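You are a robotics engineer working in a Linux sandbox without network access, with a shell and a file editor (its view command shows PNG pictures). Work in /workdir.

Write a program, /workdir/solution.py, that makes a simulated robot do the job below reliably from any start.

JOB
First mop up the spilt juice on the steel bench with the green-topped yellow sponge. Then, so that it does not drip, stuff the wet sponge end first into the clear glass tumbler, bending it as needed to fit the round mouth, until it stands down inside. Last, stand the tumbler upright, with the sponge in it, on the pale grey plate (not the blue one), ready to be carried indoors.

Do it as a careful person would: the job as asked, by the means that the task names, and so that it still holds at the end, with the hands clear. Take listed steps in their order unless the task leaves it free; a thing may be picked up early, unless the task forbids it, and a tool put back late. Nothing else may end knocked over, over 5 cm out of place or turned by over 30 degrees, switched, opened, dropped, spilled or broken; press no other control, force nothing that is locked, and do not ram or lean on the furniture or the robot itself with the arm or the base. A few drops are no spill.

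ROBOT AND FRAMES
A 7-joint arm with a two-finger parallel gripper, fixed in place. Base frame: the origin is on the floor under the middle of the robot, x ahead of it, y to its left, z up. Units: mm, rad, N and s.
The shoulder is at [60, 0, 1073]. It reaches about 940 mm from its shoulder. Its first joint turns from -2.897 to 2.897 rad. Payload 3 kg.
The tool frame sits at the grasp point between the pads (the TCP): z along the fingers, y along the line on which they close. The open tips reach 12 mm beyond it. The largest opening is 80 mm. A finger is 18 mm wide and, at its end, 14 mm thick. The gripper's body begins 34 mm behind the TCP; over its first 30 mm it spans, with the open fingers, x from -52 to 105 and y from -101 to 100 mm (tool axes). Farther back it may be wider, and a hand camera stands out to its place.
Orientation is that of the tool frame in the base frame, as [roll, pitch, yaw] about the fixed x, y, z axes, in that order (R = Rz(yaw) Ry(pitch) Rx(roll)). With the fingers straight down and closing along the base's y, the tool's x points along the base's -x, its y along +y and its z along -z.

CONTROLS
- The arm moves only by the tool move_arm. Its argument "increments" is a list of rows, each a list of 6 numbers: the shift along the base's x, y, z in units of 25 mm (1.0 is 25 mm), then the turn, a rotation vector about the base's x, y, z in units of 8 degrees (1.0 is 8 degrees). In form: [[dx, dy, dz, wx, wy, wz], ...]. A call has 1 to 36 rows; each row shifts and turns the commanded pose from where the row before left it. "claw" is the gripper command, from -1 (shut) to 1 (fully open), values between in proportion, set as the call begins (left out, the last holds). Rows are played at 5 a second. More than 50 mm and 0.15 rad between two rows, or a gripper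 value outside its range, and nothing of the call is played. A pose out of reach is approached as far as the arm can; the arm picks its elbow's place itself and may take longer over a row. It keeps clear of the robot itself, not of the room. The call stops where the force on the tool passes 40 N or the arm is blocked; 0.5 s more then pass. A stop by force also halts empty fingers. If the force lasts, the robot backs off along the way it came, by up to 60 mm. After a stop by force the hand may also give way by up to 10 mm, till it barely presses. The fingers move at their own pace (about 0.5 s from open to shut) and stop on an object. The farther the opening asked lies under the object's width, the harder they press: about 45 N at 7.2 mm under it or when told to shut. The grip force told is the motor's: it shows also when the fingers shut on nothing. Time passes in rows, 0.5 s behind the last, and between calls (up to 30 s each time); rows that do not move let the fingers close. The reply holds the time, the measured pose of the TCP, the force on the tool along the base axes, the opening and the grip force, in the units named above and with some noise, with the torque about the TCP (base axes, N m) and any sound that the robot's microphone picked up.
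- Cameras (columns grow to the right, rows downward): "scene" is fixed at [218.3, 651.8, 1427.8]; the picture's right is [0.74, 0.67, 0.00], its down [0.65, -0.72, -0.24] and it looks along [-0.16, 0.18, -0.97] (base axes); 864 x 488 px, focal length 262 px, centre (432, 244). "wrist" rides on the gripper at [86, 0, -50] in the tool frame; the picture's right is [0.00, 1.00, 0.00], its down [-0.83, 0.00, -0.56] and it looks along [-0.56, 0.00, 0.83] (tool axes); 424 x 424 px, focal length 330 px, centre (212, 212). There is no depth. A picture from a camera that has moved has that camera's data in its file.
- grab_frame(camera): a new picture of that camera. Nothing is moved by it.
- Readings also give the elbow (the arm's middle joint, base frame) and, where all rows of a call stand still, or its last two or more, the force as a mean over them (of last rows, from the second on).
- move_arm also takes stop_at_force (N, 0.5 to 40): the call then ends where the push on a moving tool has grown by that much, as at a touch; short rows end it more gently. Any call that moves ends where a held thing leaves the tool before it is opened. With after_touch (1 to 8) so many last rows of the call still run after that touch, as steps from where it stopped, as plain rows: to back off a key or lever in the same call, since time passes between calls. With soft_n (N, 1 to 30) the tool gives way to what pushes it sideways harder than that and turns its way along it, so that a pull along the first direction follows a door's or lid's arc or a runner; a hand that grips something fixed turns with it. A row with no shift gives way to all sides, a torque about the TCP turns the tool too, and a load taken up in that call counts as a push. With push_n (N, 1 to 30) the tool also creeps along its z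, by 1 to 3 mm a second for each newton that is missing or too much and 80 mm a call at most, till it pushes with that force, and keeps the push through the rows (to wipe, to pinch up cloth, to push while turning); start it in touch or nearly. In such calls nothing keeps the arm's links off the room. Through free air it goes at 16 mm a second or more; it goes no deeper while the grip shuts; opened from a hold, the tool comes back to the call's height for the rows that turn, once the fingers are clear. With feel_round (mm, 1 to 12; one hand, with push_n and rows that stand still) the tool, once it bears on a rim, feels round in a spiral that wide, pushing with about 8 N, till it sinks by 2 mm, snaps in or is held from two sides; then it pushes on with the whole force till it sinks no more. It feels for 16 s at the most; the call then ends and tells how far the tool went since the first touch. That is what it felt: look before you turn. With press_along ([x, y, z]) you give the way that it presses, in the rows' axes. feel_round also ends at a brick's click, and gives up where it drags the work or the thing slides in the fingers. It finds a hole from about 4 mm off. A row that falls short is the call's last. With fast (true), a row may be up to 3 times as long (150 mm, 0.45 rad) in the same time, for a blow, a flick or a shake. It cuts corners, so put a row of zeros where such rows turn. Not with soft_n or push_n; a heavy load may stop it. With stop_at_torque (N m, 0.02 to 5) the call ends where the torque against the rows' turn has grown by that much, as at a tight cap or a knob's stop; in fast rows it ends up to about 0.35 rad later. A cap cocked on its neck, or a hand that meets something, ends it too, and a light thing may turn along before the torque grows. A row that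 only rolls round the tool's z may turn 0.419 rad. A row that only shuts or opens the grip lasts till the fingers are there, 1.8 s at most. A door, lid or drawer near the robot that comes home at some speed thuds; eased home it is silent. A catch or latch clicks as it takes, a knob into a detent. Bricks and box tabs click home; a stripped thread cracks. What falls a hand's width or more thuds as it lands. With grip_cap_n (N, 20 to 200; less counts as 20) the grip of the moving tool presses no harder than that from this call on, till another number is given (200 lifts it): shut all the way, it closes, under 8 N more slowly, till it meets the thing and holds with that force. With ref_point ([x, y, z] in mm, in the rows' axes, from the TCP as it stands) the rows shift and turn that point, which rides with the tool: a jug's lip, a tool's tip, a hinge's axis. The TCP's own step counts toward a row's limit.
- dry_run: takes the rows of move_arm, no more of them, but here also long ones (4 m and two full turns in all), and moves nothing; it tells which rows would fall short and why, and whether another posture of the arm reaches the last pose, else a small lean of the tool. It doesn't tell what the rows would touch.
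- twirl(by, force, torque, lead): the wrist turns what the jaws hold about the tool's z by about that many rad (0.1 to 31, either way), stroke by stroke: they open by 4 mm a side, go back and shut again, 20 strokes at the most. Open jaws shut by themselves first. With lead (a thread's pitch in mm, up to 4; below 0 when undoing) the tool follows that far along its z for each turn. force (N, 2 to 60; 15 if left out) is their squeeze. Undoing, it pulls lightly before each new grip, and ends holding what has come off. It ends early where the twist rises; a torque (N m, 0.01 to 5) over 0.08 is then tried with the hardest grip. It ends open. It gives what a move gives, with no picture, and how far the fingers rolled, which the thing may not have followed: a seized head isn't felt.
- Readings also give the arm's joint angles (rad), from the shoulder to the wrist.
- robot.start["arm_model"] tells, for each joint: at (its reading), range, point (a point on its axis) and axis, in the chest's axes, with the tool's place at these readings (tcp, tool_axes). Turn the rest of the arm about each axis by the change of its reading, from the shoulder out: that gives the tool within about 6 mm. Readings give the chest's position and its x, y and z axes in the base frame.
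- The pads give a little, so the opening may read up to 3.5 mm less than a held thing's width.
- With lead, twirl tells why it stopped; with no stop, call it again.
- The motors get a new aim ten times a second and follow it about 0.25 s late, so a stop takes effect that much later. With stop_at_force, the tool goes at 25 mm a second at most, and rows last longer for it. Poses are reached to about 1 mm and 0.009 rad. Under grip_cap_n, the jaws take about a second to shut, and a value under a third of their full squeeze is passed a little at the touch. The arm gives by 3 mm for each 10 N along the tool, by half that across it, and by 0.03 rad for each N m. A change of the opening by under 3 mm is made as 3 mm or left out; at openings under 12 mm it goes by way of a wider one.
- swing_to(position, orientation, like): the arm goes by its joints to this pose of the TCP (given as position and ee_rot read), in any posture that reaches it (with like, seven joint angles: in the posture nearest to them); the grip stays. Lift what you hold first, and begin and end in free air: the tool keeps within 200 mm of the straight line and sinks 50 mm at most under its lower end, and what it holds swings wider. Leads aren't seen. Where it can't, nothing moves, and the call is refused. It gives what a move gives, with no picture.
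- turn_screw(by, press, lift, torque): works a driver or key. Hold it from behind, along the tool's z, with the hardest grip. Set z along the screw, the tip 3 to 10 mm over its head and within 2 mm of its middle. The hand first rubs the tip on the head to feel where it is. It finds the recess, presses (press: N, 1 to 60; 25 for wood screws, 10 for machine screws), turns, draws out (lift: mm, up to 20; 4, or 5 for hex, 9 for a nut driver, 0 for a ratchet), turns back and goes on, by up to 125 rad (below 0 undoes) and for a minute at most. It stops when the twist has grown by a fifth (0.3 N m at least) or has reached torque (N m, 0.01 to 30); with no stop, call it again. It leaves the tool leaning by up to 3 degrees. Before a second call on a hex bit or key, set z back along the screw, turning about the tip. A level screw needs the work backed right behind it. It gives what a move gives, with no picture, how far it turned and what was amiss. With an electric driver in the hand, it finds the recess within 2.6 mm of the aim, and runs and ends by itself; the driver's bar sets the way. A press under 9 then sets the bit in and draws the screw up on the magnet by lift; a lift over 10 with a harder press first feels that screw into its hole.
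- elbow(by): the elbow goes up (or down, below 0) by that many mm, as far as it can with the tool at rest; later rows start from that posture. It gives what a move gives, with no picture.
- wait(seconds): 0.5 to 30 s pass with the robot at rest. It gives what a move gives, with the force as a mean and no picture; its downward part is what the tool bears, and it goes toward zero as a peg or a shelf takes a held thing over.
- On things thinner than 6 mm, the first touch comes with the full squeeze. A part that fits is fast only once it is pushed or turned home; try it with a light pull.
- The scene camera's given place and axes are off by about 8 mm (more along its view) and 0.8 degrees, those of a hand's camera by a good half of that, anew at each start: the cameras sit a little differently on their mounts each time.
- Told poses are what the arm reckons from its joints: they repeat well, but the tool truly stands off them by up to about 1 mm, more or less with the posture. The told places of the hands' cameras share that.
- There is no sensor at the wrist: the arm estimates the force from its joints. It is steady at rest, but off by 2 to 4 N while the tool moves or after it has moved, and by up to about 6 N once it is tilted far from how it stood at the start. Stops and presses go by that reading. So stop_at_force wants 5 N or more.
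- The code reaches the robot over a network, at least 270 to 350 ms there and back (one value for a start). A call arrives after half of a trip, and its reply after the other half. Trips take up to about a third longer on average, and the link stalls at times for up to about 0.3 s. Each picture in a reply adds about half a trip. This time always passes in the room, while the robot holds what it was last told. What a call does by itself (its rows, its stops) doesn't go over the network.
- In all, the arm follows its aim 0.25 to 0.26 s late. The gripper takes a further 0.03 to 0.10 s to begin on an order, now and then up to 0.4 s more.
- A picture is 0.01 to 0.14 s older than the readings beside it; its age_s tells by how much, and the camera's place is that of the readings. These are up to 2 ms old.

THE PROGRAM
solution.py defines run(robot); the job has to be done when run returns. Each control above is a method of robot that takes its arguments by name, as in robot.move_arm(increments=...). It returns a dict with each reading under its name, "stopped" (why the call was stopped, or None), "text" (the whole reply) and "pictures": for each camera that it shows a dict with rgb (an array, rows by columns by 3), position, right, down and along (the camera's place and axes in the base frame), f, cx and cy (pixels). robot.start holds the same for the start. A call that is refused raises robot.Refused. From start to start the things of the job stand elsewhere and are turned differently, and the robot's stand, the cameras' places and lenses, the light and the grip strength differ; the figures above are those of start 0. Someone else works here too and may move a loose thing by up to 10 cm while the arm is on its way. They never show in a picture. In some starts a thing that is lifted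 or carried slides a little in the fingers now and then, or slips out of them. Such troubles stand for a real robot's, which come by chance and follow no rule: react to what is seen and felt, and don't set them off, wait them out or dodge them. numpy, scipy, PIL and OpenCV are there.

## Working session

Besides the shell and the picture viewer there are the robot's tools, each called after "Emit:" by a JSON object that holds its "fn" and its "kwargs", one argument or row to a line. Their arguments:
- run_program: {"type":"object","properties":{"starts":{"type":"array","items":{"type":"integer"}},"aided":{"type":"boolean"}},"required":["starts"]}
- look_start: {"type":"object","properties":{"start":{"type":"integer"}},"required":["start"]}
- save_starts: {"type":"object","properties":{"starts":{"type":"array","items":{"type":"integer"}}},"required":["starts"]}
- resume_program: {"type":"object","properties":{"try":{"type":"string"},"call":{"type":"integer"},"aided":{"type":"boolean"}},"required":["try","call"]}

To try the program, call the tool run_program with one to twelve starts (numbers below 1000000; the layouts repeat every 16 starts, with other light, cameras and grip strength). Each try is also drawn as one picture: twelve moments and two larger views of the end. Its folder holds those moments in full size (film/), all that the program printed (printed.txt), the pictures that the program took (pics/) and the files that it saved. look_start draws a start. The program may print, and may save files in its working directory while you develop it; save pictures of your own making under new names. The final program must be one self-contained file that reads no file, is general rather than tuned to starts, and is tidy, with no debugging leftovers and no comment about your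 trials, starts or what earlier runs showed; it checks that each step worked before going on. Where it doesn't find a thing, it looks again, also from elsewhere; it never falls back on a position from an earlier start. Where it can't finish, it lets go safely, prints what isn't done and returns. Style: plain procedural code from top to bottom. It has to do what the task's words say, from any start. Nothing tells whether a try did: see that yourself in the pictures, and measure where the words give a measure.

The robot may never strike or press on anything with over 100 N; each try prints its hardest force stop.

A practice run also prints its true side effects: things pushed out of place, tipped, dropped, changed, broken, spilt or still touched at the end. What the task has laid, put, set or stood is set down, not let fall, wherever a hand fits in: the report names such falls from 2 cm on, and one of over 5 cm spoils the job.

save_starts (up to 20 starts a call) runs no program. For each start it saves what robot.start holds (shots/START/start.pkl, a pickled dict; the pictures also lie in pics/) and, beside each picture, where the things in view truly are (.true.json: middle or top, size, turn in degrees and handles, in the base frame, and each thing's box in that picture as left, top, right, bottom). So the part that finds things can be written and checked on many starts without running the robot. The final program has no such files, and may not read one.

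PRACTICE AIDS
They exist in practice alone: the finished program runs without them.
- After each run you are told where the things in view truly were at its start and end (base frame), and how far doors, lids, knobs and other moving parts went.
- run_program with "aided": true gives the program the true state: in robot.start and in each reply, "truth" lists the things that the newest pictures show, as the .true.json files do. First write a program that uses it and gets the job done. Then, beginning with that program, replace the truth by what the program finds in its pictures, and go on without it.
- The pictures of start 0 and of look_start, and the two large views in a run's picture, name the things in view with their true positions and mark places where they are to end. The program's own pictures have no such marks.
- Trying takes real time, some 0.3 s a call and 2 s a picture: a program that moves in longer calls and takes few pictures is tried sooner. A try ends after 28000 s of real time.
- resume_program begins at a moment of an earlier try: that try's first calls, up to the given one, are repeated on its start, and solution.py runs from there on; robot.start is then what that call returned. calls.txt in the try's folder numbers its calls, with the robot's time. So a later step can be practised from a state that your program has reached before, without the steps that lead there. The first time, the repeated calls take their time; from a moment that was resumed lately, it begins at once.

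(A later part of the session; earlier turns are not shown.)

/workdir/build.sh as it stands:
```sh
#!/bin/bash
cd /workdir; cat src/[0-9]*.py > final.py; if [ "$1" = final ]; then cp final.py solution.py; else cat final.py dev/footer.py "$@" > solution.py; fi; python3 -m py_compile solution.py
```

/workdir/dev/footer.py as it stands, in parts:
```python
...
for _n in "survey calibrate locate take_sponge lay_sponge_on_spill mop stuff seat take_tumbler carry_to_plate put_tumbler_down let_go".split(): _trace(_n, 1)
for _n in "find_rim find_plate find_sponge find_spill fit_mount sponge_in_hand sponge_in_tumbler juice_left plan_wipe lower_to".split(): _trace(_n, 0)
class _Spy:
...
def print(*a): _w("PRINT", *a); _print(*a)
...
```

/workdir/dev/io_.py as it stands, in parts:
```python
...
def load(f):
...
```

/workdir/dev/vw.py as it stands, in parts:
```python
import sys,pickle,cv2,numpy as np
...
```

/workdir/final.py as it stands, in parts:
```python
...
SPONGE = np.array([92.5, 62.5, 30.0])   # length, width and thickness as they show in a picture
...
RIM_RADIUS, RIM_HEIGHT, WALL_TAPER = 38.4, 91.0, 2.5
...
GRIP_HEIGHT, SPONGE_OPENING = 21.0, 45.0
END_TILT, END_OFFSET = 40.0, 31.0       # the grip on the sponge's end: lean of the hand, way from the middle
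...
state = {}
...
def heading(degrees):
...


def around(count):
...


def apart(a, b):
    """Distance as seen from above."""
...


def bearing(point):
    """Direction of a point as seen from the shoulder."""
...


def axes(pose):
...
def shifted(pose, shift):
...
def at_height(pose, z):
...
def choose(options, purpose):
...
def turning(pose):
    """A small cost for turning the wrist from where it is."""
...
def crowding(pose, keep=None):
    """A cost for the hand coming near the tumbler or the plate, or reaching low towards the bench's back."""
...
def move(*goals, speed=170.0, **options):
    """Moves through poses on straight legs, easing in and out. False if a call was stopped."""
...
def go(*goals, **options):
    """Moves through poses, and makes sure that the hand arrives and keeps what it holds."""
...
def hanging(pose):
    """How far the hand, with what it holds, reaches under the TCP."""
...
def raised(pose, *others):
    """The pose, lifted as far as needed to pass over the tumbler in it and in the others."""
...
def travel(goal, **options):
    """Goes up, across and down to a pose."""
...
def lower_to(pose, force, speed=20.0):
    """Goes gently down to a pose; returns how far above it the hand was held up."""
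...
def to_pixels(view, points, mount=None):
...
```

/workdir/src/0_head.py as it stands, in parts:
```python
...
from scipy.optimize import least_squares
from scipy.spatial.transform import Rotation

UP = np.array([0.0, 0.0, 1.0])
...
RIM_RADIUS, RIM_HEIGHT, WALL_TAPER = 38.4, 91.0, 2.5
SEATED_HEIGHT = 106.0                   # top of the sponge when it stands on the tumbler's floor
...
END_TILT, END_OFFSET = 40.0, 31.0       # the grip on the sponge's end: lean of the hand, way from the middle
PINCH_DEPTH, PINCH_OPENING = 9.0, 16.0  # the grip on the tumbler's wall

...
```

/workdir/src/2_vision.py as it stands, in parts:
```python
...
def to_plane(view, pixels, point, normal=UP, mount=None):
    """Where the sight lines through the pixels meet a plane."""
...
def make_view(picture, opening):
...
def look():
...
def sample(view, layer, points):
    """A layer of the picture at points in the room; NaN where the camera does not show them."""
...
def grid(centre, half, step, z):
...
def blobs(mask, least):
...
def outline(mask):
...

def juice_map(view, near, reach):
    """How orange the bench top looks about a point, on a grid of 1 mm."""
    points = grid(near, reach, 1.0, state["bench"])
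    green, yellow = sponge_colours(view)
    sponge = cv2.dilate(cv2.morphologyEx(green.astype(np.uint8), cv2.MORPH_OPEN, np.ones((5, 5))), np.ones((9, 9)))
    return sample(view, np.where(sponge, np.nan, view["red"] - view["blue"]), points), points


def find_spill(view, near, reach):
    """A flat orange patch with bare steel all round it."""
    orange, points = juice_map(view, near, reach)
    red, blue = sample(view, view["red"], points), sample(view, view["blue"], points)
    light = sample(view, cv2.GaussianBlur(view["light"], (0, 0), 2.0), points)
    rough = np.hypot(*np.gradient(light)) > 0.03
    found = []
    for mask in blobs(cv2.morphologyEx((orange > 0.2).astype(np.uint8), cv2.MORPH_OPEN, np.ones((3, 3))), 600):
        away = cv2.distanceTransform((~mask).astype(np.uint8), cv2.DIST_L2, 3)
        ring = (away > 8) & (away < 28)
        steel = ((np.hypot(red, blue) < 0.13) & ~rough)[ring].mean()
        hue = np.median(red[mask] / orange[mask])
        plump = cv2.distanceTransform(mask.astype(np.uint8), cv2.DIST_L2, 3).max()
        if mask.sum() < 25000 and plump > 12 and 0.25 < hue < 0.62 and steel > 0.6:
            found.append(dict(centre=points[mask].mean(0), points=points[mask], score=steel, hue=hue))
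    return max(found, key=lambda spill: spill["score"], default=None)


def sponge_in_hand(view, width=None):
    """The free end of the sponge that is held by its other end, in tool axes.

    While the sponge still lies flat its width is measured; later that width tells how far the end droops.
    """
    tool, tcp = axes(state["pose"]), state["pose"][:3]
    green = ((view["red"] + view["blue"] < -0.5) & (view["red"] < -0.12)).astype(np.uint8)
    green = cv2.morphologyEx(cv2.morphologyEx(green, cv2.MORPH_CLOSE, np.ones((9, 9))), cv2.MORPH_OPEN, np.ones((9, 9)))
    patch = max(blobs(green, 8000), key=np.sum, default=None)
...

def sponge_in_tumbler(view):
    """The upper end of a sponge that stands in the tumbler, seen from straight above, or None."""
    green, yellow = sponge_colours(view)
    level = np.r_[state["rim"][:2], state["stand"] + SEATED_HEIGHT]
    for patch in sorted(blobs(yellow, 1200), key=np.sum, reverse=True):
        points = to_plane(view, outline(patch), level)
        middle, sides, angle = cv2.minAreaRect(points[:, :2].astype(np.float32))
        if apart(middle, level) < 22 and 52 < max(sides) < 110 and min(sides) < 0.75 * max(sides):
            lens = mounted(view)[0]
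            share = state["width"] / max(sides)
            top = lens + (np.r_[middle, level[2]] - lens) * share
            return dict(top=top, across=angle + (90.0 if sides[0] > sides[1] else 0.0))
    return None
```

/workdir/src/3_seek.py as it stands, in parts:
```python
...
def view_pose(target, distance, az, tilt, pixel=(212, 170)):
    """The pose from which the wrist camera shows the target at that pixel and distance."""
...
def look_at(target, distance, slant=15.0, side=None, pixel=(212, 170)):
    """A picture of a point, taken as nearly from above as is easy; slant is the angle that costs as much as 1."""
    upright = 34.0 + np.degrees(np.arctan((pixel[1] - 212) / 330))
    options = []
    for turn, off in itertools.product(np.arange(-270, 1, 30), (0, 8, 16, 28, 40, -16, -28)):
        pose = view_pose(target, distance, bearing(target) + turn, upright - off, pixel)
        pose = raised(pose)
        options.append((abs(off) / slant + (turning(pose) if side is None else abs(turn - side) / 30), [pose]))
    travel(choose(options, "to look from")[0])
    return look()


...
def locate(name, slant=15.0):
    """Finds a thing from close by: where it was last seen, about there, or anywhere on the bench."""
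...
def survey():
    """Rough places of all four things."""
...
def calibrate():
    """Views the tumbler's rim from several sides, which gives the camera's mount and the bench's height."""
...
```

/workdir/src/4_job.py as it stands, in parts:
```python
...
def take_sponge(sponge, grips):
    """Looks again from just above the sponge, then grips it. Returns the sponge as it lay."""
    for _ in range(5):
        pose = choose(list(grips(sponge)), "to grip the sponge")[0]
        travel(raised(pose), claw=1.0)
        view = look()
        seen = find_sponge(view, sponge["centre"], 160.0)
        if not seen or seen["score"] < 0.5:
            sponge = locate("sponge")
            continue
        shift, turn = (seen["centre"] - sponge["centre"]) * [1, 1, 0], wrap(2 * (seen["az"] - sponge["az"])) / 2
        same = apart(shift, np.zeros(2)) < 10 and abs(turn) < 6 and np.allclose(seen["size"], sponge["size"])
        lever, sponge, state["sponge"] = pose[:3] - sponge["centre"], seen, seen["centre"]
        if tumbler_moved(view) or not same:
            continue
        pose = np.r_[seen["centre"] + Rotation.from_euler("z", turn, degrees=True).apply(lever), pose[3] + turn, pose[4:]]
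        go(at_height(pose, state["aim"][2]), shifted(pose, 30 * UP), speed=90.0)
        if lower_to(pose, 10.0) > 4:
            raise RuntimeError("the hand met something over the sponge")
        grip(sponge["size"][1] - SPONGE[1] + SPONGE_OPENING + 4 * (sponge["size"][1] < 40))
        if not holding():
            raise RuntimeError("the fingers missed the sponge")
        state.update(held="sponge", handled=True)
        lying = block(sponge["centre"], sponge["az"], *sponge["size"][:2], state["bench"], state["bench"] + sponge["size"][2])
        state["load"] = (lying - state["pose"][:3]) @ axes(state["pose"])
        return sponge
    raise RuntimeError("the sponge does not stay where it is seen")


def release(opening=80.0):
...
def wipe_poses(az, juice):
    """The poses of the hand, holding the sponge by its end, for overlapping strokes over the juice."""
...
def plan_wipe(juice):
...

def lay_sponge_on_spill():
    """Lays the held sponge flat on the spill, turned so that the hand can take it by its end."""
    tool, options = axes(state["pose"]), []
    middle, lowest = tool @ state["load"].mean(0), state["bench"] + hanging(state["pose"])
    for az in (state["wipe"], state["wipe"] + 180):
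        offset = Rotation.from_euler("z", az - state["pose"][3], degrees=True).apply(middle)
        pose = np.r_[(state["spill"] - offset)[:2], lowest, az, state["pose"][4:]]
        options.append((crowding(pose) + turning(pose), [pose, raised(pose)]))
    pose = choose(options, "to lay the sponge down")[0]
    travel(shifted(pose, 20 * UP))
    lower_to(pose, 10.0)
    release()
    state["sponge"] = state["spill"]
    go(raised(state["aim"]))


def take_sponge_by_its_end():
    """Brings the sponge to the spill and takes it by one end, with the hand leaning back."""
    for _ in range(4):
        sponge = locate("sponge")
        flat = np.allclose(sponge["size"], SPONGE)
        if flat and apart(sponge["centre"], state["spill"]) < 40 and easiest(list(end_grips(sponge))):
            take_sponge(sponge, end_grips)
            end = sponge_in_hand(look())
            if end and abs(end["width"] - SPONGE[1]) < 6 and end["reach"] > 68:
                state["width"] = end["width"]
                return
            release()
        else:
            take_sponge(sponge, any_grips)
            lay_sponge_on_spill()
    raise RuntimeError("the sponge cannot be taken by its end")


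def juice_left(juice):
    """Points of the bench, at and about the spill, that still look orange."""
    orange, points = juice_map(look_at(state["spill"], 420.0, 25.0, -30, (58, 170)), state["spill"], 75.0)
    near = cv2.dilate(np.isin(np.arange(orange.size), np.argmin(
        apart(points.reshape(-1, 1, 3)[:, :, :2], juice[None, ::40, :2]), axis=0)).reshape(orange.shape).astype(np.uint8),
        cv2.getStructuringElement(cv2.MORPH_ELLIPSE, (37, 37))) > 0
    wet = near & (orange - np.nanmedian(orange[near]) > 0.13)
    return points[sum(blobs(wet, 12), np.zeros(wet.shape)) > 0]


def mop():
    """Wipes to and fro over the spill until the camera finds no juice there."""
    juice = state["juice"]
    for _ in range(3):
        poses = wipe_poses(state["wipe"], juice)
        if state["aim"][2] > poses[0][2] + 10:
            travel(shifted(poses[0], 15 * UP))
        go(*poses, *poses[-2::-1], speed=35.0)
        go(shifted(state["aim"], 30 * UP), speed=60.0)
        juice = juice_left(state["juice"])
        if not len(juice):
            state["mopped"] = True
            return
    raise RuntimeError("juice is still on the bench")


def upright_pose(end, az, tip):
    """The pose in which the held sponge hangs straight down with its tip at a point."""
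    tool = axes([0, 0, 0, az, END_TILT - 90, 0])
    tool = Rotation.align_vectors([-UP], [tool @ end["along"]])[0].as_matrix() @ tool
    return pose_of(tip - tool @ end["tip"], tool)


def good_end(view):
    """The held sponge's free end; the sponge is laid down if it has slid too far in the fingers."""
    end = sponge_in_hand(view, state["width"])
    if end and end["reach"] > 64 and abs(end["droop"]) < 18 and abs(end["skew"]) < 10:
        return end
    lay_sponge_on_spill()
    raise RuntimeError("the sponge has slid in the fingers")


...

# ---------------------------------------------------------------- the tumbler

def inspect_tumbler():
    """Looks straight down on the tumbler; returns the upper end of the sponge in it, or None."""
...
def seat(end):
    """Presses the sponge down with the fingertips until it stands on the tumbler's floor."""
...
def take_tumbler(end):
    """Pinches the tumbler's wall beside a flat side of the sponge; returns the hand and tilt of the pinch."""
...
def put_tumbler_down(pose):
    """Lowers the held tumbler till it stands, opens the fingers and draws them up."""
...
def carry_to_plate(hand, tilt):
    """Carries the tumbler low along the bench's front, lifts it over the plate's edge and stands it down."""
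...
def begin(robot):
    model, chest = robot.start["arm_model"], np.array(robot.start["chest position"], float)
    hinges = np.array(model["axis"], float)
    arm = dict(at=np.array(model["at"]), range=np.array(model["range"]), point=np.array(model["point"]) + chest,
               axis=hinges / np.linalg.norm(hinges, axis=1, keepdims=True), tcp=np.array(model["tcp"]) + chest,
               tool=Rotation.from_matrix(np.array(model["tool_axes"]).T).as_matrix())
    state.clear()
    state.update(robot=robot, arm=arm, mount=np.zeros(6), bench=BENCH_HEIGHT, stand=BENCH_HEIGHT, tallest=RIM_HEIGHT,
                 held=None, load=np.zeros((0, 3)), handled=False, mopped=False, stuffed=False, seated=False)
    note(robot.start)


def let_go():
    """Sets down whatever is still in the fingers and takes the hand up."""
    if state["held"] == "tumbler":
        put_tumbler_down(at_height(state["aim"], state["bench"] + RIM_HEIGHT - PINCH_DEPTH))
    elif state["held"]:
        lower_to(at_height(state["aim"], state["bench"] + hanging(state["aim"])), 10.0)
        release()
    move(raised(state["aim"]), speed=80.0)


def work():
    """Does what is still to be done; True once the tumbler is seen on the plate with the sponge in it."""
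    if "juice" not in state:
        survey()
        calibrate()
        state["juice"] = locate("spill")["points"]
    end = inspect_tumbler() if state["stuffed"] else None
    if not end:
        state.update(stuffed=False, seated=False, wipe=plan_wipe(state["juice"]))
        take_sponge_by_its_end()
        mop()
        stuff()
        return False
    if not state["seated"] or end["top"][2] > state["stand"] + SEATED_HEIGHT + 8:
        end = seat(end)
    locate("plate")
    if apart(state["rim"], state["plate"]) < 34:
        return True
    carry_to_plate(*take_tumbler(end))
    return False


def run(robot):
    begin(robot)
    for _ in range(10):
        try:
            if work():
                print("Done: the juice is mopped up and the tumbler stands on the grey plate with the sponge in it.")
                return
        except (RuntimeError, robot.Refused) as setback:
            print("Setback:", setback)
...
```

Emit:
{"fn": "resume_program", "kwargs": {
  "try": "runs/009_start3",
  "call": 46,
  "aided": true
}}

```text
start 3: the program ran to its end; ended at 200 s after 56 calls; force stops 0; side effects: sponge is still touched; picture: runs/010_start3/film.png
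truly, at the start (base frame, mm): sponge middle [314.0, 533.0, 876.0]; glass top [428.0, 614.0, 872.0], turned 179.0 degrees; tumbler middle [428.0, 614.0, 906.0], turned 179.0 degrees; serving plate middle [77.0, 857.0, 872.0], turned 85.0 degrees
truly, at the end (base frame, mm): sponge middle [429.0, 610.0, 1025.0]; tumbler middle [423.0, 611.0, 906.0], turned 171.0 degrees; serving plate middle [77.0, 857.0, 872.0], turned 85.0 degrees; smoker box lid middle [430.0, 786.0, 908.0], turned to -0.0 degrees (shut 0.0, open 110.0); smoker box middle [430.0, 790.0, 883.0], turned 0.0 degrees; pastry brush middle [450.0, 872.0, 866.0], turned 0.0 degrees; clean foil pan middle [645.0, 800.0, 878.0], turned 90.0 degrees; sauce dish middle [520.0, 950.0, 883.0], turned 0.0 degrees; hickory chunk middle [330.0, 975.0, 878.0], turned 0.0 degrees; hickory chunk middle [345.0, 991.0, 898.0], turned 90.0 degrees; wood chunk bowl middle [330.0, 990.0, 894.0], turned 0.0 degrees; hickory chunk middle [315.0, 990.0, 898.0], turned 90.0 degrees; hickory chunk middle [331.0, 1006.0, 878.0], turned 0.0 degrees
truly, parts that move: smoker box lid turns from 0 (shut) to 110 (open) degrees: -0 at the start, -0 to -0 on the way, -0 at the end
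```

```bash
cd /workdir && grep RES runs/010_start3/log.txt; python3 dev/vw.py 4 0.75 010_start3:2,3,7,11,15,19,23,27
```

```text
RES (0, 0) glass moved [0. 0. 0.] 0 sponge rel [ -3.5   1.5 -32.7] F [-0.6, -0.2, 0.2]
RES (0, 2) glass moved [0. 0. 0.] 0 sponge rel [ -5.4   3.1 -32.3] F [0.2, 0.7, -0.4]
RES (0, 4) glass moved [1. 1. 0.] 0 sponge rel [ -5.1   1.4 -31.8] F [-0.3, -0.7, -0.4]
RES (0, -6) glass moved [-9. -6.  0.] 0 sponge rel [ -6.8   3.  -31.2] F [-0.3, -0.7, 0.3]
RES (3, 0) glass moved [0. 0. 0.] 0 sponge rel [ -5.2   2.6 -31.9] F [-0.3, -1.0, 1.2]
RES (-6, 0) glass moved [0. 0. 0.] 0 sponge rel [ -2.8   0.9 -32.3] F [0.0, -0.5, -0.9]
RES (5, 5) glass moved [3. 2. 0.] 0 sponge rel [ -4.8   2.  -31.7] F [-1.2, -0.3, -0.3]
```

View /workdir/pics/m.png

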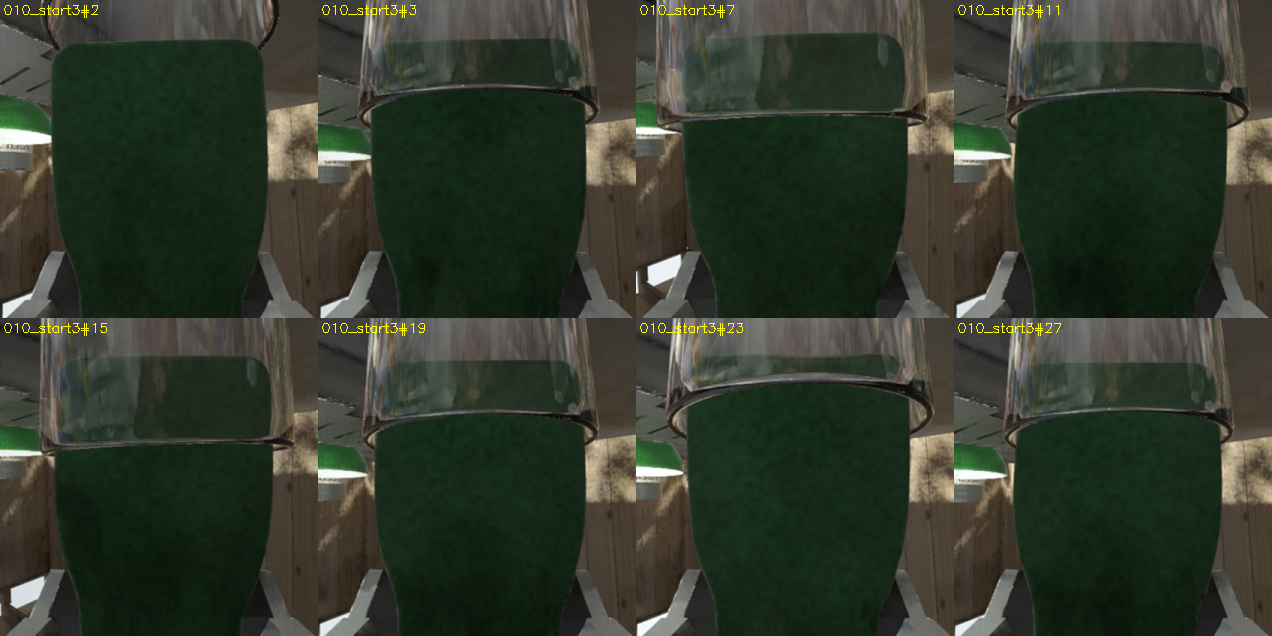

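```bash
cd /workdir && grep -E "sponge_in_hand|move_arm" runs/010_start3/log.txt | sed -E 's/ q \[[^]]*\]//' | cut -c1-150 | head -30
```

```text
= sponge_in_hand view#1 {tip:[58.5, -0.8, 54.8], along:[0.8, -0.0, 0.6], reach:80.00, skew:1.64, droop:-0.48, width:65.12}
c3 move_arm n=5 t=118.6 [432.2, 613.3, 1038.8] az-38 tl-50 F [-0.4, -0.5, 0.1] op 45.7 gf 4.8  
c5 move_arm n=15 t=122.9 [433.6, 611.5, 1008.6] az-38 tl-50 F [-0.3, 0.0, 0.2] op 45.7 gf 5.2  
c8 move_arm n=11 t=127.7 [432.7, 612.1, 1058.0] az-38 tl-50 F [-0.4, 0.3, -0.7] op 45.7 gf 5.2  
= sponge_in_hand view#5 {tip:[61.7, -4.3, 44.0], along:[0.9, -0.0, 0.5], reach:75.76, skew:1.53, droop:-8.29, width:65.12}
c11 move_arm n=6 t=130.8 [431.7, 611.0, 1033.9] az-39 tl-58 F [0.2, 0.2, -0.5] op 45.7 gf 4.6  
c13 move_arm n=15 t=135.1 [432.4, 610.9, 1006.1] az-39 tl-58 F [0.0, 0.7, -0.7] op 45.7 gf 5.8  
c16 move_arm n=11 t=139.9 [432.0, 610.8, 1055.0] az-39 tl-58 F [0.1, 1.1, -0.7] op 45.7 gf 5.1  
= sponge_in_hand view#9 {tip:[59.0, -0.8, 54.3], along:[0.8, -0.0, 0.6], reach:80.02, skew:1.51, droop:-0.98, width:65.12}
c19 move_arm n=5 t=142.8 [434.5, 615.7, 1039.6] az-38 tl-51 F [0.0, 0.1, 0.1] op 45.7 gf 5.1  
c21 move_arm n=15 t=147.1 [436.0, 615.7, 1007.8] az-38 tl-51 F [-0.3, -0.5, -0.6] op 45.7 gf 5.4  
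c24 move_arm n=11 t=151.9 [435.6, 615.3, 1058.6] az-38 tl-51 F [0.2, 0.0, -2.7] op 45.7 gf 5.1  
= sponge_in_hand view#13 {tip:[61.5, -4.1, 44.8], along:[0.8, -0.0, 0.5], reach:75.98, skew:1.56, droop:-7.70, width:65.12}
c27 move_arm n=6 t=155.0 [428.6, 605.4, 1034.8] az-39 tl-58 F [-0.1, 1.0, -0.2] op 45.7 gf 4.9  
c29 move_arm n=15 t=159.3 [428.6, 606.0, 1003.7] az-39 tl-58 F [0.1, -0.8, 0.5] op 45.7 gf 5.7  
c32 move_arm n=11 t=164.2 [428.2, 605.9, 1053.9] az-39 tl-58 F [0.0, -0.4, -1.3] op 45.7 gf 4.8  
= sponge_in_hand view#17 {tip:[58.5, -1.3, 54.4], along:[0.8, -0.0, 0.6], reach:79.73, skew:1.49, droop:-0.70, width:65.12}
c35 move_arm n=5 t=167.0 [427.4, 605.3, 1038.0] az-38 tl-51 F [-0.5, 0.1, 0.5] op 45.7 gf 4.7  
c37 move_arm n=15 t=171.3 [427.2, 605.4, 1007.8] az-38 tl-51 F [-0.3, -1.2, 1.4] op 45.7 gf 4.8  
c40 move_arm n=11 t=176.2 [428.2, 605.4, 1057.9] az-38 tl-51 F [-0.5, 0.2, -1.2] op 45.7 gf 4.8  
= sponge_in_hand view#21 {tip:[59.3, -0.7, 54.8], along:[0.8, -0.0, 0.6], reach:80.61, skew:1.47, droop:-0.82, width:65.12}
c43 move_arm n=5 t=179.0 [421.2, 611.0, 1037.6] az-38 tl-51 F [-0.3, -0.2, -0.7] op 45.7 gf 5.0  
c45 move_arm n=14 t=183.1 [419.9, 611.1, 1010.3] az-38 tl-51 F [0.0, -0.4, -1.0] op 45.7 gf 4.8  
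c48 move_arm n=11 t=187.9 [421.1, 610.7, 1058.1] az-38 tl-51 F [-0.3, -1.1, -1.3] op 45.7 gf 5.1  
= sponge_in_hand view#25 {tip:[58.4, -0.9, 54.7], along:[0.8, -0.0, 0.6], reach:79.86, skew:1.55, droop:-0.47, width:65.12}
c51 move_arm n=5 t=190.8 [432.5, 608.8, 1037.3] az-38 tl-50 F [-1.5, 0.0, -1.1] op 45.7 gf 5.3  
c53 move_arm n=14 t=194.9 [431.8, 607.0, 1008.5] az-38 tl-50 F [-1.1, -0.4, -0.3] op 45.7 gf 5.2  
c56 move_arm n=11 t=199.8 [432.2, 608.0, 1057.7] az-38 tl-50 F [-1.6, 0.2, -0.5] op 45.7 gf 5.2  
```

```bash
cd /workdir && python3 - <<'E'
import re
p='src/2_vision.py'; s=open(p).read()
a=s.index('def sponge_in_hand'); b=s.index('def sponge_in_tumbler')
new='''def held_patch(view):
    """The pixels of the held sponge: those coloured like the middle of the picture, which it fills."""
    tint = np.dstack([view["red"], view["blue"]])
    own = np.median(tint[190:270, 170:254], axis=(0, 1))
    alike = (np.linalg.norm(tint - own, axis=-1) < 0.45 * np.linalg.norm(own)) & (np.linalg.norm(own) > 0.35)
    alike = cv2.morphologyEx(alike.astype(np.uint8), cv2.MORPH_CLOSE, np.ones((3, 3)))
    return max(blobs(cv2.morphologyEx(alike, cv2.MORPH_OPEN, np.ones((9, 9))), 8000),
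               key=lambda patch: patch[190:270, 170:254].sum(), default=np.zeros(alike.shape, bool))


def sponge_in_hand(view, width=None):
    """The free end of the sponge that is held by its other end, in tool axes; None if its outline is unclear.

    While the sponge still lies flat its width is measured; later that width tells how far the end droops.
    """
    tool, tcp, patch = axes(state["pose"]), state["pose"][:3], held_patch(view)
    edge = outline(patch)[::2] if patch.any() else np.zeros((0, 2))
    edge = edge[(edge[:, 1] < 215) & (edge.min(1) > 1)]
    if len(edge) < 100:
        return None

    def face(x):
        return Rotation.from_euler("YZ", [-END_TILT - (x[3] if width else 0), -x[2]], degrees=True).as_matrix() * [1, -1, -1]

    def on_face(x):
        frame = tool @ face(x)
        anchor = tcp + (SPONGE[2] - GRIP_HEIGHT) * frame[:, 2]
        return ((to_plane(view, edge, anchor, frame[:, 2]) - anchor) @ frame)[:, :2] - x[:2]

    def misfit(x):
        flat = on_face(x)
        beyond = np.stack([flat[:, 0], np.abs(flat[:, 1]) - (width or x[3]) / 2], -1) + 7
        return np.linalg.norm(np.maximum(beyond, 0), axis=1) + np.minimum(beyond.max(1), 0) - 7

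    fits = []
    for reach, droop in itertools.product((92.0, 80.0, 68.0), (-8.0, 0.0, 12.0) if width else [SPONGE[1] + 2]):
        x = [reach, 0.0, 0.0, droop]
        for scale in (1.5, 0.3):
            fit = least_squares(misfit, x, loss="cauchy", f_scale=scale, max_nfev=12)
            x = fit.x
        fits.append(fit)
    fit = min(fits, key=lambda fit: fit.cost)
    along, across = on_face(fit.x)[np.abs(fit.fun) < 0.6].T
    if min((along > -1).sum(), ((along < -7) & (across > 0)).sum(), ((along < -7) & (across < 0)).sum()) < 14:
        return None
    return dict(tip=face(fit.x) @ [fit.x[0], fit.x[1], SPONGE[2] / 2 + 1 - GRIP_HEIGHT], along=face(fit.x)[:, 0],
                reach=fit.x[0], skew=fit.x[2], droop=fit.x[3] if width else 0.0, width=width or fit.x[3])


'''
open(p,'w').write(s[:a]+new+s[b:])
E
./build.sh; cat > dev/t8.py <<'E'
import sys,pickle,time,numpy as np
sys.path.insert(0,'/workdir'); import final as F
for a in sys.argv[1:]:
    r,ids=a.split(':'); V=pickle.load(open('/workdir/runs/%s/views.pkl'%r,'rb'))
    for i in map(int,ids.split(',')):
        v=V[i]; F.state.update(v['state']); view=F.make_view(v['cam'],v['opening']); t=time.time()
        e=F.sponge_in_hand(view,v['state'].get('width'))
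        c=(np.array(v['truth']['sponge']['centre'])-F.state['pose'][:3])@F.axes(F.state['pose'])
        print(r,i,e and {k:np.round(x,1).tolist() for k,x in e.items() if k!='along'},'true c',c.round(0),'%.2fs'%(time.time()-t))
E
python3 dev/t8.py 009_start3:13,15,16,17,18 009_start13:13,14,15,16 010_start3:1,5,13
```

```text
009_start3 13 {'tip': [57.6, 0.7, 54.8], 'reach': 79.4, 'skew': -0.1, 'droop': 0.0, 'width': 64.9} true c [22.  0. 24.] 0.03s
009_start3 15 {'tip': [55.0, -2.0, 56.7], 'reach': 78.8, 'skew': 2.8, 'droop': 2.2, 'width': 65.1} true c [21. -1. 25.] 0.08s
009_start3 16 {'tip': [57.8, -1.0, 55.4], 'reach': 79.9, 'skew': 1.5, 'droop': 0.2, 'width': 65.1} true c [22. -1. 24.] 0.08s
009_start3 17 {'tip': [55.9, -1.0, 57.3], 'reach': 79.9, 'skew': 1.5, 'droop': 2.1, 'width': 65.1} true c [22. -0. 25.] 0.08s
009_start3 18 {'tip': [57.8, -0.8, 55.0], 'reach': 79.6, 'skew': 1.4, 'droop': -0.0, 'width': 65.1} true c [22.  0. 24.] 0.08s
009_start13 13 {'tip': [56.4, 0.1, 53.9], 'reach': 77.8, 'skew': 0.2, 'droop': 0.0, 'width': 64.2} true c [21.  0. 23.] 0.03s
009_start13 14 {'tip': [55.1, -0.4, 56.5], 'reach': 78.8, 'skew': 0.4, 'droop': 2.1, 'width': 64.5} true c [21. -0. 25.] 0.08s
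009_start13 15 {'tip': [54.7, -0.3, 56.9], 'reach': 78.8, 'skew': 0.3, 'droop': 2.5, 'width': 64.5} true c [20. -0. 25.] 0.08s
009_start13 16 {'tip': [57.0, 0.3, 54.3], 'reach': 78.6, 'skew': -0.1, 'droop': -0.0, 'width': 64.5} true c [21. -0. 23.] 0.08s
010_start3 1 {'tip': [58.2, -0.8, 55.4], 'reach': 80.2, 'skew': 1.5, 'droop': -0.0, 'width': 65.1} true c [23. -1. 25.] 0.08s
010_start3 5 None true c [23. -0. 24.] 0.09s
010_start3 13 None true c [22. -1. 24.] 0.09s
```

```bash
cd /workdir && cat > dev/t9.py <<'E'
import sys,pickle,time,numpy as np,cv2
sys.path.insert(0,'/workdir'); import final as F
ims=[]
for a in sys.argv[1:]:
    r,ids=a.split(':'); V=pickle.load(open('/workdir/runs/%s/views.pkl'%r,'rb'))
    for i in map(int,ids.split(',')):
        v=V[i]; F.state.update(v['state']); view=F.make_view(v['cam'],v['opening'])
        im=cv2.resize((255*(view['rgb'][:220,:,::-1]/255.)**0.6).astype(np.uint8),None,fx=1.5,fy=1.5,interpolation=cv2.INTER_CUBIC)
        c=np.r_[v['truth']['tumbler']['centre'][:2],951] if 'tumbler' in v['truth'] else F.state['rim']
        for p in F.to_pixels(view,c+F.around(24)*38.4): cv2.circle(im,tuple(np.int32((p+.5)*1.5)),2,(0,0,255),-1)
        ims.append(im)
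if len(ims)%2: ims.append(ims[0]*0)
cv2.imwrite('/workdir/pics/m.png',np.vstack([np.hstack(ims[k:k+2]) for k in range(0,len(ims),2)]))
E
python3 dev/t9.py 009_start3:16 009_start13:16 010_start3:5,2,3,23
```

```text
(no output)
```

View /workdir/pics/m.png

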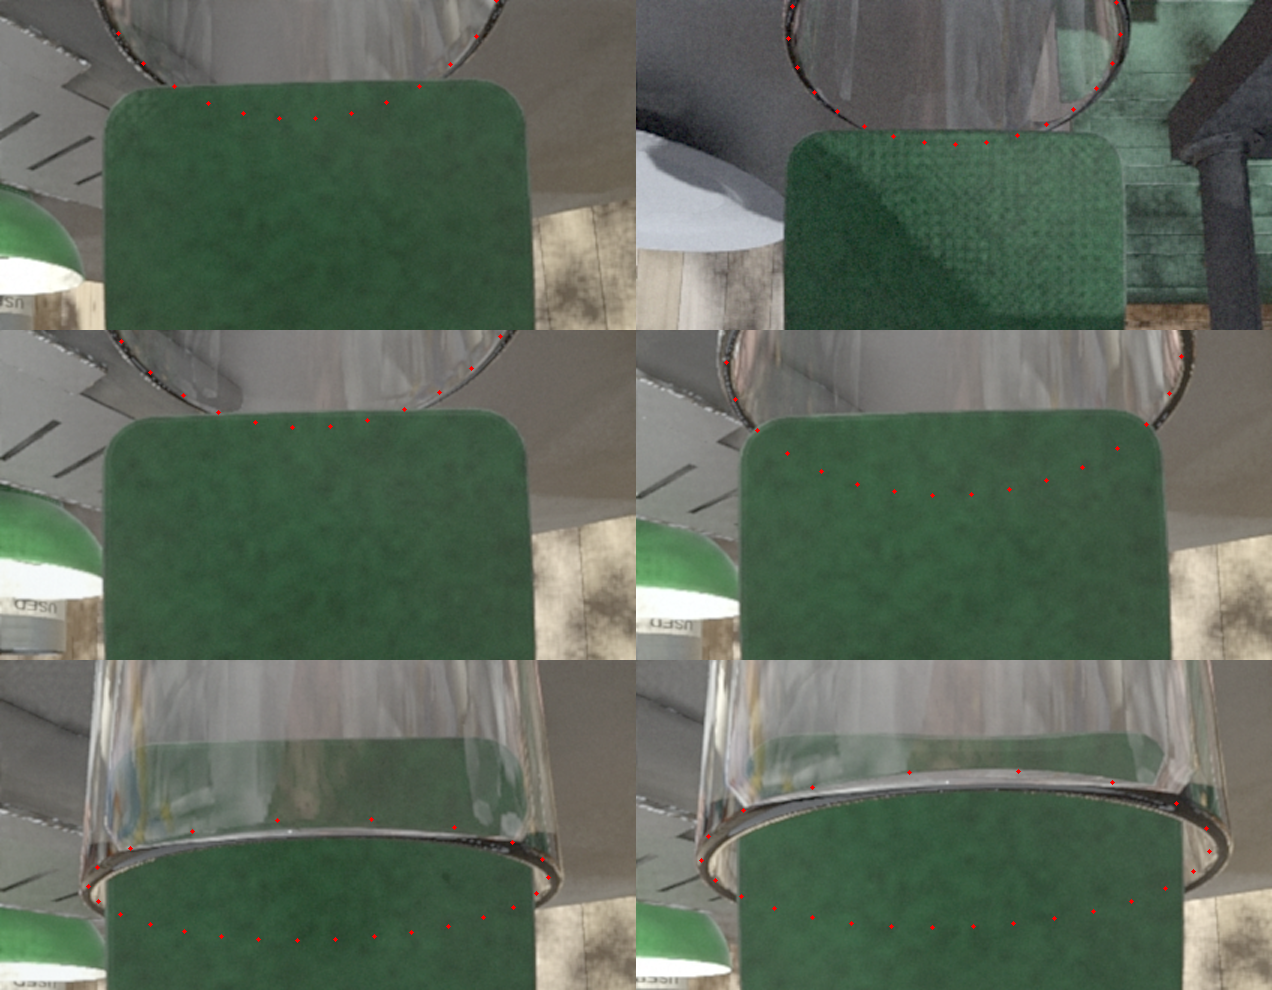

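```bash
cd /workdir && python3 - <<'E'
p='src/2_vision.py'; s=open(p).read()
b=s.index('def sponge_in_tumbler')
new='''def rim_past_sponge(view, centre):
    """How clearly (up to 1) the rim shows about that place, in the parts that the held sponge does not hide."""
    down, right = np.gradient(cv2.GaussianBlur(view["light"], (0, 0), 1.2))
    grain = [cv2.GaussianBlur(layer, (0, 0), 2.5) for layer in (right ** 2 - down ** 2, 2 * right * down, right ** 2 + down ** 2)]
    hidden = cv2.dilate(held_patch(view).astype(np.uint8), np.ones((11, 11))) > 0
    ways = around(90)
    centres = grid(centre, 6.0, 1.0, centre[2] + 1).reshape(-1, 1, 3)
    rings = centres + (RIM_RADIUS + 0.5) * ways
    pixels = to_pixels(view, rings)
    run = np.roll(pixels, 1, axis=1) - np.roll(pixels, -1, axis=1)
    angle = 2 * np.arctan2(run[..., 0], -run[..., 1])
    even, odd, strength = (sample(view, layer, rings) for layer in grain)
    votes = (even * np.cos(angle) + odd * np.sin(angle)) / (strength + 0.012 ** 2)
    behind = ways @ heading(state["pose"][3]) < 0.5
    shown = np.isfinite(votes) & ~(behind & (sample(view, hidden, rings) > 0))
    length = np.linalg.norm(run, axis=-1) / 2 * shown
    return float(((np.nan_to_num(votes) * length).sum(1) / np.maximum(length.sum(1), 110)).max())


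'''
open(p,'w').write(s[:b]+new+s[b:])
E
./build.sh; cat > dev/t10.py <<'E'
import sys,pickle,time,numpy as np,cv2
sys.path.insert(0,'/workdir'); import final as F
for a in sys.argv[1:]:
    r,ids=a.split(':'); V=pickle.load(open('/workdir/runs/%s/views.pkl'%r,'rb'))
    for i in map(int,ids.split(',')):
        v=V[i]; F.state.update(v['state']); view=F.make_view(v['cam'],v['opening'])
        c=np.r_[v['truth']['tumbler']['centre'][:2],951] if 'tumbler' in v['truth'] else F.state['rim']
        print(r,i,'true %.2f'%F.rim_past_sponge(view,c),*['| %d: '%d+' '.join('%.2f'%F.rim_past_sponge(view,c+d*F.heading(F.state['pose'][3]+k)) for k in (0,90,180,270)) for d in (14,22,40)])
E
python3 dev/t10.py 009_start3:16,18 009_start13:16 010_start3:5,2,3,7,15,23
```

```text
009_start3 16 true 0.91 | 14: 0.79 0.26 0.82 0.30 | 22: 0.34 0.39 0.54 0.27 | 40: 0.01 0.23 -0.06 0.28
009_start3 18 true 0.94 | 14: 0.62 0.35 0.91 0.40 | 22: 0.21 0.38 0.64 0.19 | 40: 0.01 0.24 -0.23 0.23
009_start13 16 true 0.91 | 14: 0.66 0.23 0.63 0.30 | 22: 0.07 0.23 0.14 0.29 | 40: -0.22 0.36 -0.32 0.47
010_start3 5 true 0.90 | 14: 0.68 0.31 0.87 0.44 | 22: 0.09 0.29 0.58 0.21 | 40: 0.00 0.17 -0.21 0.26
010_start3 2 true 0.91 | 14: 0.69 0.38 0.68 0.31 | 22: 0.42 0.27 0.04 0.42 | 40: 0.01 0.20 0.60 0.23
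010_start3 3 true 0.91 | 14: 0.23 0.58 0.72 0.65 | 22: 0.22 0.45 0.11 0.40 | 40: 0.15 0.32 0.07 0.26
010_start3 7 true 0.88 | 14: 0.12 0.76 0.90 0.72 | 22: 0.32 0.74 0.90 0.69 | 40: 0.48 0.72 0.08 0.55
010_start3 15 true 0.87 | 14: 0.16 0.77 0.93 0.73 | 22: 0.11 0.74 0.93 0.69 | 40: 0.62 0.66 0.74 0.63
010_start3 23 true 0.91 | 14: 0.30 0.50 0.17 0.65 | 22: 0.21 0.42 0.10 0.47 | 40: 0.07 0.20 0.12 0.23
```

```bash
cd /workdir && python3 - <<'E'
def sub(p, a, b, new):
    s=open(p).read(); i=s.index(a); j=s.index(b, i) if b else len(s)
    open(p,'w').write(s[:i]+new+s[j:])
def rep(p, old, new):
    s=open(p).read(); assert s.count(old)==1, (old, s.count(old)); open(p,'w').write(s.replace(old,new))
V,S,J='src/2_vision.py','src/3_seek.py','src/4_job.py'
sub(V,'def juice_map','def find_spill','')
rep(V,'''    orange, points = juice_map(view, near, reach)
    red, blue = sample(view, view["red"], points), sample(view, view["blue"], points)
''','''    points = grid(near, reach, 1.0, state["bench"])
    red, blue = sample(view, view["red"], points), sample(view, view["blue"], points)
    orange = red - blue
''')
rep(S,'''        pose = view_pose(target, distance, bearing(target) + turn, upright - off, pixel)
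        pose = raised(pose)
        options.append((abs(off) / slant + (turning(pose) if side is None else abs(turn - side) / 30), [pose]))
''','''        pose = raised(view_pose(target, distance, bearing(target) + turn, upright - off, pixel))
        cost = abs(off) / slant + (turning(pose) if side is None else abs(turn - side) / 30)
        options.append((cost + (3 * max(0.0, heading(pose[3])[1]) if state["held"] else 0.0), [pose]))
''')
rep(J,'state.update(held="sponge", handled=True)','state.update(held="sponge", handled=True, level=pose[4:])')
sub(J,'def lay_sponge_on_spill','def take_sponge_by_its_end','''def lay_sponge_on_spill():
    """Lays the held sponge on the spill as it lay before, turned so that the hand can take it by its end."""
    options = []
    for az in (state["wipe"], state["wipe"] + 180):
        pose = np.r_[state["spill"], az, state["level"]]
        pose = at_height(shifted(pose, -axes(pose) @ state["load"].mean(0)), state["bench"] + hanging(pose))
        options.append((crowding(pose) + turning(pose), [pose, raised(pose)]))
    pose = choose(options, "to lay the sponge down")[0]
    travel(shifted(pose, 25 * UP))
    lower_to(pose, 10.0)
    release()
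    state["sponge"] = state["spill"]
    go(raised(state["aim"]))


''')
sub(J,'def juice_left','def upright_pose','''def juice_left():
    """Points of the bench, at and about the spill, that still look orange; seen in strips past the held sponge."""
    views = [look_at(state["spill"], 290.0, 25.0, pixel=(212, 28))]
    points, middle = grid(state["spill"], 75.0, 1.0, state["bench"]), state["aim"]
    for shift in (38.0, -38.0):
        go(shifted(middle, shift * heading(middle[3])))
        views.append(look())
    near = cKDTree(state["juice"]).query(points)[0] < 15
    wet = np.zeros(near.shape, bool)
    for view in views:
        hidden = cv2.dilate(held_patch(view).astype(np.uint8), np.ones((11, 11))) > 0
        orange = sample(view, np.where(hidden, np.nan, view["red"] - view["blue"]), points)
        wet |= near & (orange > 0.16)
    return points[sum(blobs(wet, 12), np.zeros(wet.shape)) > 0]


def mop():
    """Wipes to and fro over the spill until the camera finds no juice there."""
    juice = state["juice"]
    for _ in range(3):
        poses = wipe_poses(state["wipe"], juice)
        if state["aim"][2] > poses[0][2] + 10:
            travel(shifted(poses[0], 15 * UP))
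        go(*poses, *poses[-2::-1], wipe_poses(state["wipe"], state["juice"])[1], speed=35.0)
        go(shifted(state["aim"], 30 * UP), speed=60.0)
        juice = juice_left()
        if not len(juice):
            state["mopped"] = True
            return
    raise RuntimeError("juice is still on the bench")


''')
rep(J,', wipe_poses(state["wipe"], state["juice"])[1], speed=35.0',', speed=35.0')
sub(J,'def good_end','# ---------------------------------------------------------------- the tumbler','''def held_end(view, before=None):
    """The held sponge's free end, as seen now or else before, if it can still go into the tumbler first."""
    end = sponge_in_hand(view, state["width"]) or before
    if not end or end["reach"] < 64 or abs(end["droop"]) > 18 or abs(end["skew"]) > 10:
        raise RuntimeError("the sponge has slid in the fingers")
    return end


def confirm_mouth(view):
    """Stops unless the rim shows under the sponge, or a look from above has already settled that doubt."""
    if rim_past_sponge(view, state["rim"]) < 0.72 and apart(state["rim"], state["doubted"]) > 6:
        state["doubted"] = state["rim"]
        raise RuntimeError("the tumbler is not where it was")


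def stuff():
    """Turns the sponge end down, lines it up with the mouth by eye and pushes it in."""
    end, rim, options = held_end(look()), state["rim"], []
    for az in np.arange(-180, 180, 15):
        deep = upright_pose(end, az, rim - (end["reach"] - STUFF_HEIGHT) * UP)
        options.append((crowding(deep, "rim") + turning(deep) + max(0.0, heading(az)[1]), [deep, shifted(deep, 110 * UP)]))
    az = choose(options, "over the tumbler")[0][3]
    travel(upright_pose(end, az, rim + 26 * UP))
    view = look()
    end = held_end(view, end)
    confirm_mouth(view)
    mouth = upright_pose(end, az, rim + 8 * UP)
    go(mouth, speed=40.0)
    go(shifted(mouth, mouth[:3] - state["pose"][:3] - 32 * UP), speed=15.0)
    view = look()
    confirm_mouth(view)
    in_front = rim + 28 * heading(az) + np.linspace(-12, 12, 9)[None, :, None] * heading(az + 90)
    if not np.nanmean(sample(view, held_patch(view), in_front)) > 0.5:
        raise RuntimeError("the sponge does not go into the mouth")
    lower_to(at_height(state["aim"], rim[2] + STUFF_HEIGHT), 15.0)
    release()
    state["tallest"] = SEATED_HEIGHT + 25
    go(shifted(state["aim"], 15 * UP - 45 * axes(state["aim"])[:, 2]), speed=60.0)


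''')
sub(J,'def let_go',None,'''def let_go():
    """Sets down whatever is still in the fingers and takes the hand up."""
    try:
        if state["held"] == "tumbler":
            put_tumbler_down(at_height(state["aim"], state["bench"] + RIM_HEIGHT - PINCH_DEPTH))
        elif state["held"]:
            go(raised(state["aim"]), speed=60.0)
            lay_sponge_on_spill()
    except (RuntimeError, state["robot"].Refused):
        if state["held"]:
            lower_to(at_height(state["aim"], state["bench"] + hanging(state["aim"])), 10.0)
        release()
    state["load"] = np.zeros((0, 3))
    move(raised(state["aim"]), speed=80.0)


def work():
    """Does what is still to be done; True once the tumbler is seen on the plate with the sponge in it."""
    if "juice" not in state:
        survey()
        calibrate()
        state["juice"] = locate("spill")["points"]
    end = inspect_tumbler() if state["mopped"] else None
    if not end:
        state.update(seated=False, tallest=RIM_HEIGHT, wipe=plan_wipe(state["juice"]))
        take_sponge_by_its_end()
        if not state["mopped"]:
            mop()
        stuff()
        return False
    if not state["seated"] or end["top"][2] > state["stand"] + SEATED_HEIGHT + 8:
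        end = seat(end)
    locate("plate")
    if apart(state["rim"], state["plate"]) < 34:
        return True
    carry_to_plate(*take_tumbler(end))
    return False


def run(robot):
    begin(robot)
    for _ in range(12):
        try:
            if work():
                print("Done: the juice is mopped up and the tumbler stands on the grey plate with the sponge in it.")
                return
        except (RuntimeError, robot.Refused) as setback:
            print("Setback:", setback)
            let_go()
    steps = ["mopping up the juice", "standing the sponge in the tumbler", "standing the tumbler on the grey plate"]
    print("Not done:", ", ".join(steps[state["mopped"] + state["seated"]:]) + ".")
''')
rep(J,'handled=False, mopped=False, stuffed=False, seated=False)','handled=False, mopped=False, seated=False, doubted=np.zeros(3))')
rep('src/0_head.py','from scipy.spatial.transform','from scipy.spatial import cKDTree\nfrom scipy.spatial.transform')
rep('src/0_head.py','PINCH_DEPTH, PINCH','STUFF_HEIGHT = 19.0                     # of the TCP over the rim when the sponge is let go\nPINCH_DEPTH, PINCH')
rep('dev/footer.py','sponge_in_hand sponge_in_tumbler','sponge_in_hand rim_past_sponge sponge_in_tumbler')
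E
./build.sh
```

```text
(no output)
```

Emit:
{"fn": "run_program", "kwargs": {
  "starts": [13,3],
  "aided": true
}}

```text
start 13: the program ran to its end; ended at 186 s after 84 calls; force stops 0; side effects: none; picture: runs/011_start13/film.png
truly, at the start (base frame, mm): sponge middle [451.0, 536.0, 876.0]; glass top [283.0, 487.0, 872.0], turned 103.0 degrees; tumbler middle [283.0, 487.0, 906.0], turned 103.0 degrees; serving plate middle [30.0, 750.0, 872.0], turned 0.0 degrees; smoker box lid middle [380.0, 786.0, 908.0], turned to -0.0 degrees (shut 0.0, open 110.0)
truly, at the end (base frame, mm): sponge middle [31.0, 747.0, 926.0]; tumbler middle [32.0, 747.0, 912.0], turned 84.0 degrees; serving plate middle [30.0, 750.0, 872.0], turned 0.0 degrees
truly, parts that move: smoker box lid turns from 0 (shut) to 110 (open) degrees: -0 at the start, -0 to -0 on the way, -0 at the end; left bench drawer slides from 0 (shut) to 380 (open) mm: 0 at the start, 0 to 0 on the way, 0 at the end
Done: the juice is mopped up and the tumbler stands on the grey plate with the sponge in it.

start 3: the program ran to its end; ended at 243 s after 122 calls; force stops 0; side effects: none; picture: runs/011_start3/film.png
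truly, at the start (base frame, mm): sponge middle [314.0, 533.0, 876.0]; glass top [428.0, 614.0, 872.0], turned 179.0 degrees; tumbler middle [428.0, 614.0, 906.0], turned 179.0 degrees; serving plate middle [77.0, 857.0, 872.0], turned 85.0 degrees
truly, at the end (base frame, mm): sponge middle [77.0, 859.0, 926.0]; tumbler middle [76.0, 858.0, 912.0], turned 110.0 degrees; serving plate middle [77.0, 857.0, 872.0], turned 86.0 degrees; water jug middle [60.0, 1140.0, 965.0], turned -40.0 degrees; hickory chunk middle [315.0, 990.0, 898.0], turned 90.0 degrees; wood chunk bowl middle [330.0, 990.0, 894.0], turned 0.0 degrees; hickory chunk middle [330.0, 975.0, 878.0], turned 0.0 degrees; hickory chunk middle [345.0, 991.0, 898.0], turned 90.0 degrees
truly, parts that move: smoker box lid turns from 0 (shut) to 110 (open) degrees: -0 at the start, -0 to -0 on the way, -0 at the end; left bench drawer slides from 0 (shut) to 380 (open) mm: 0 at the start, 0 to 0 on the way, 0 at the end
Setback: the sponge does not stand down in the tumbler
Setback: row 1 steps farther than a row can; nothing moved
Setback: row 1 steps farther than a row can; nothing moved
Done: the juice is mopped up and the tumbler stands on the grey plate with the sponge in it.
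```

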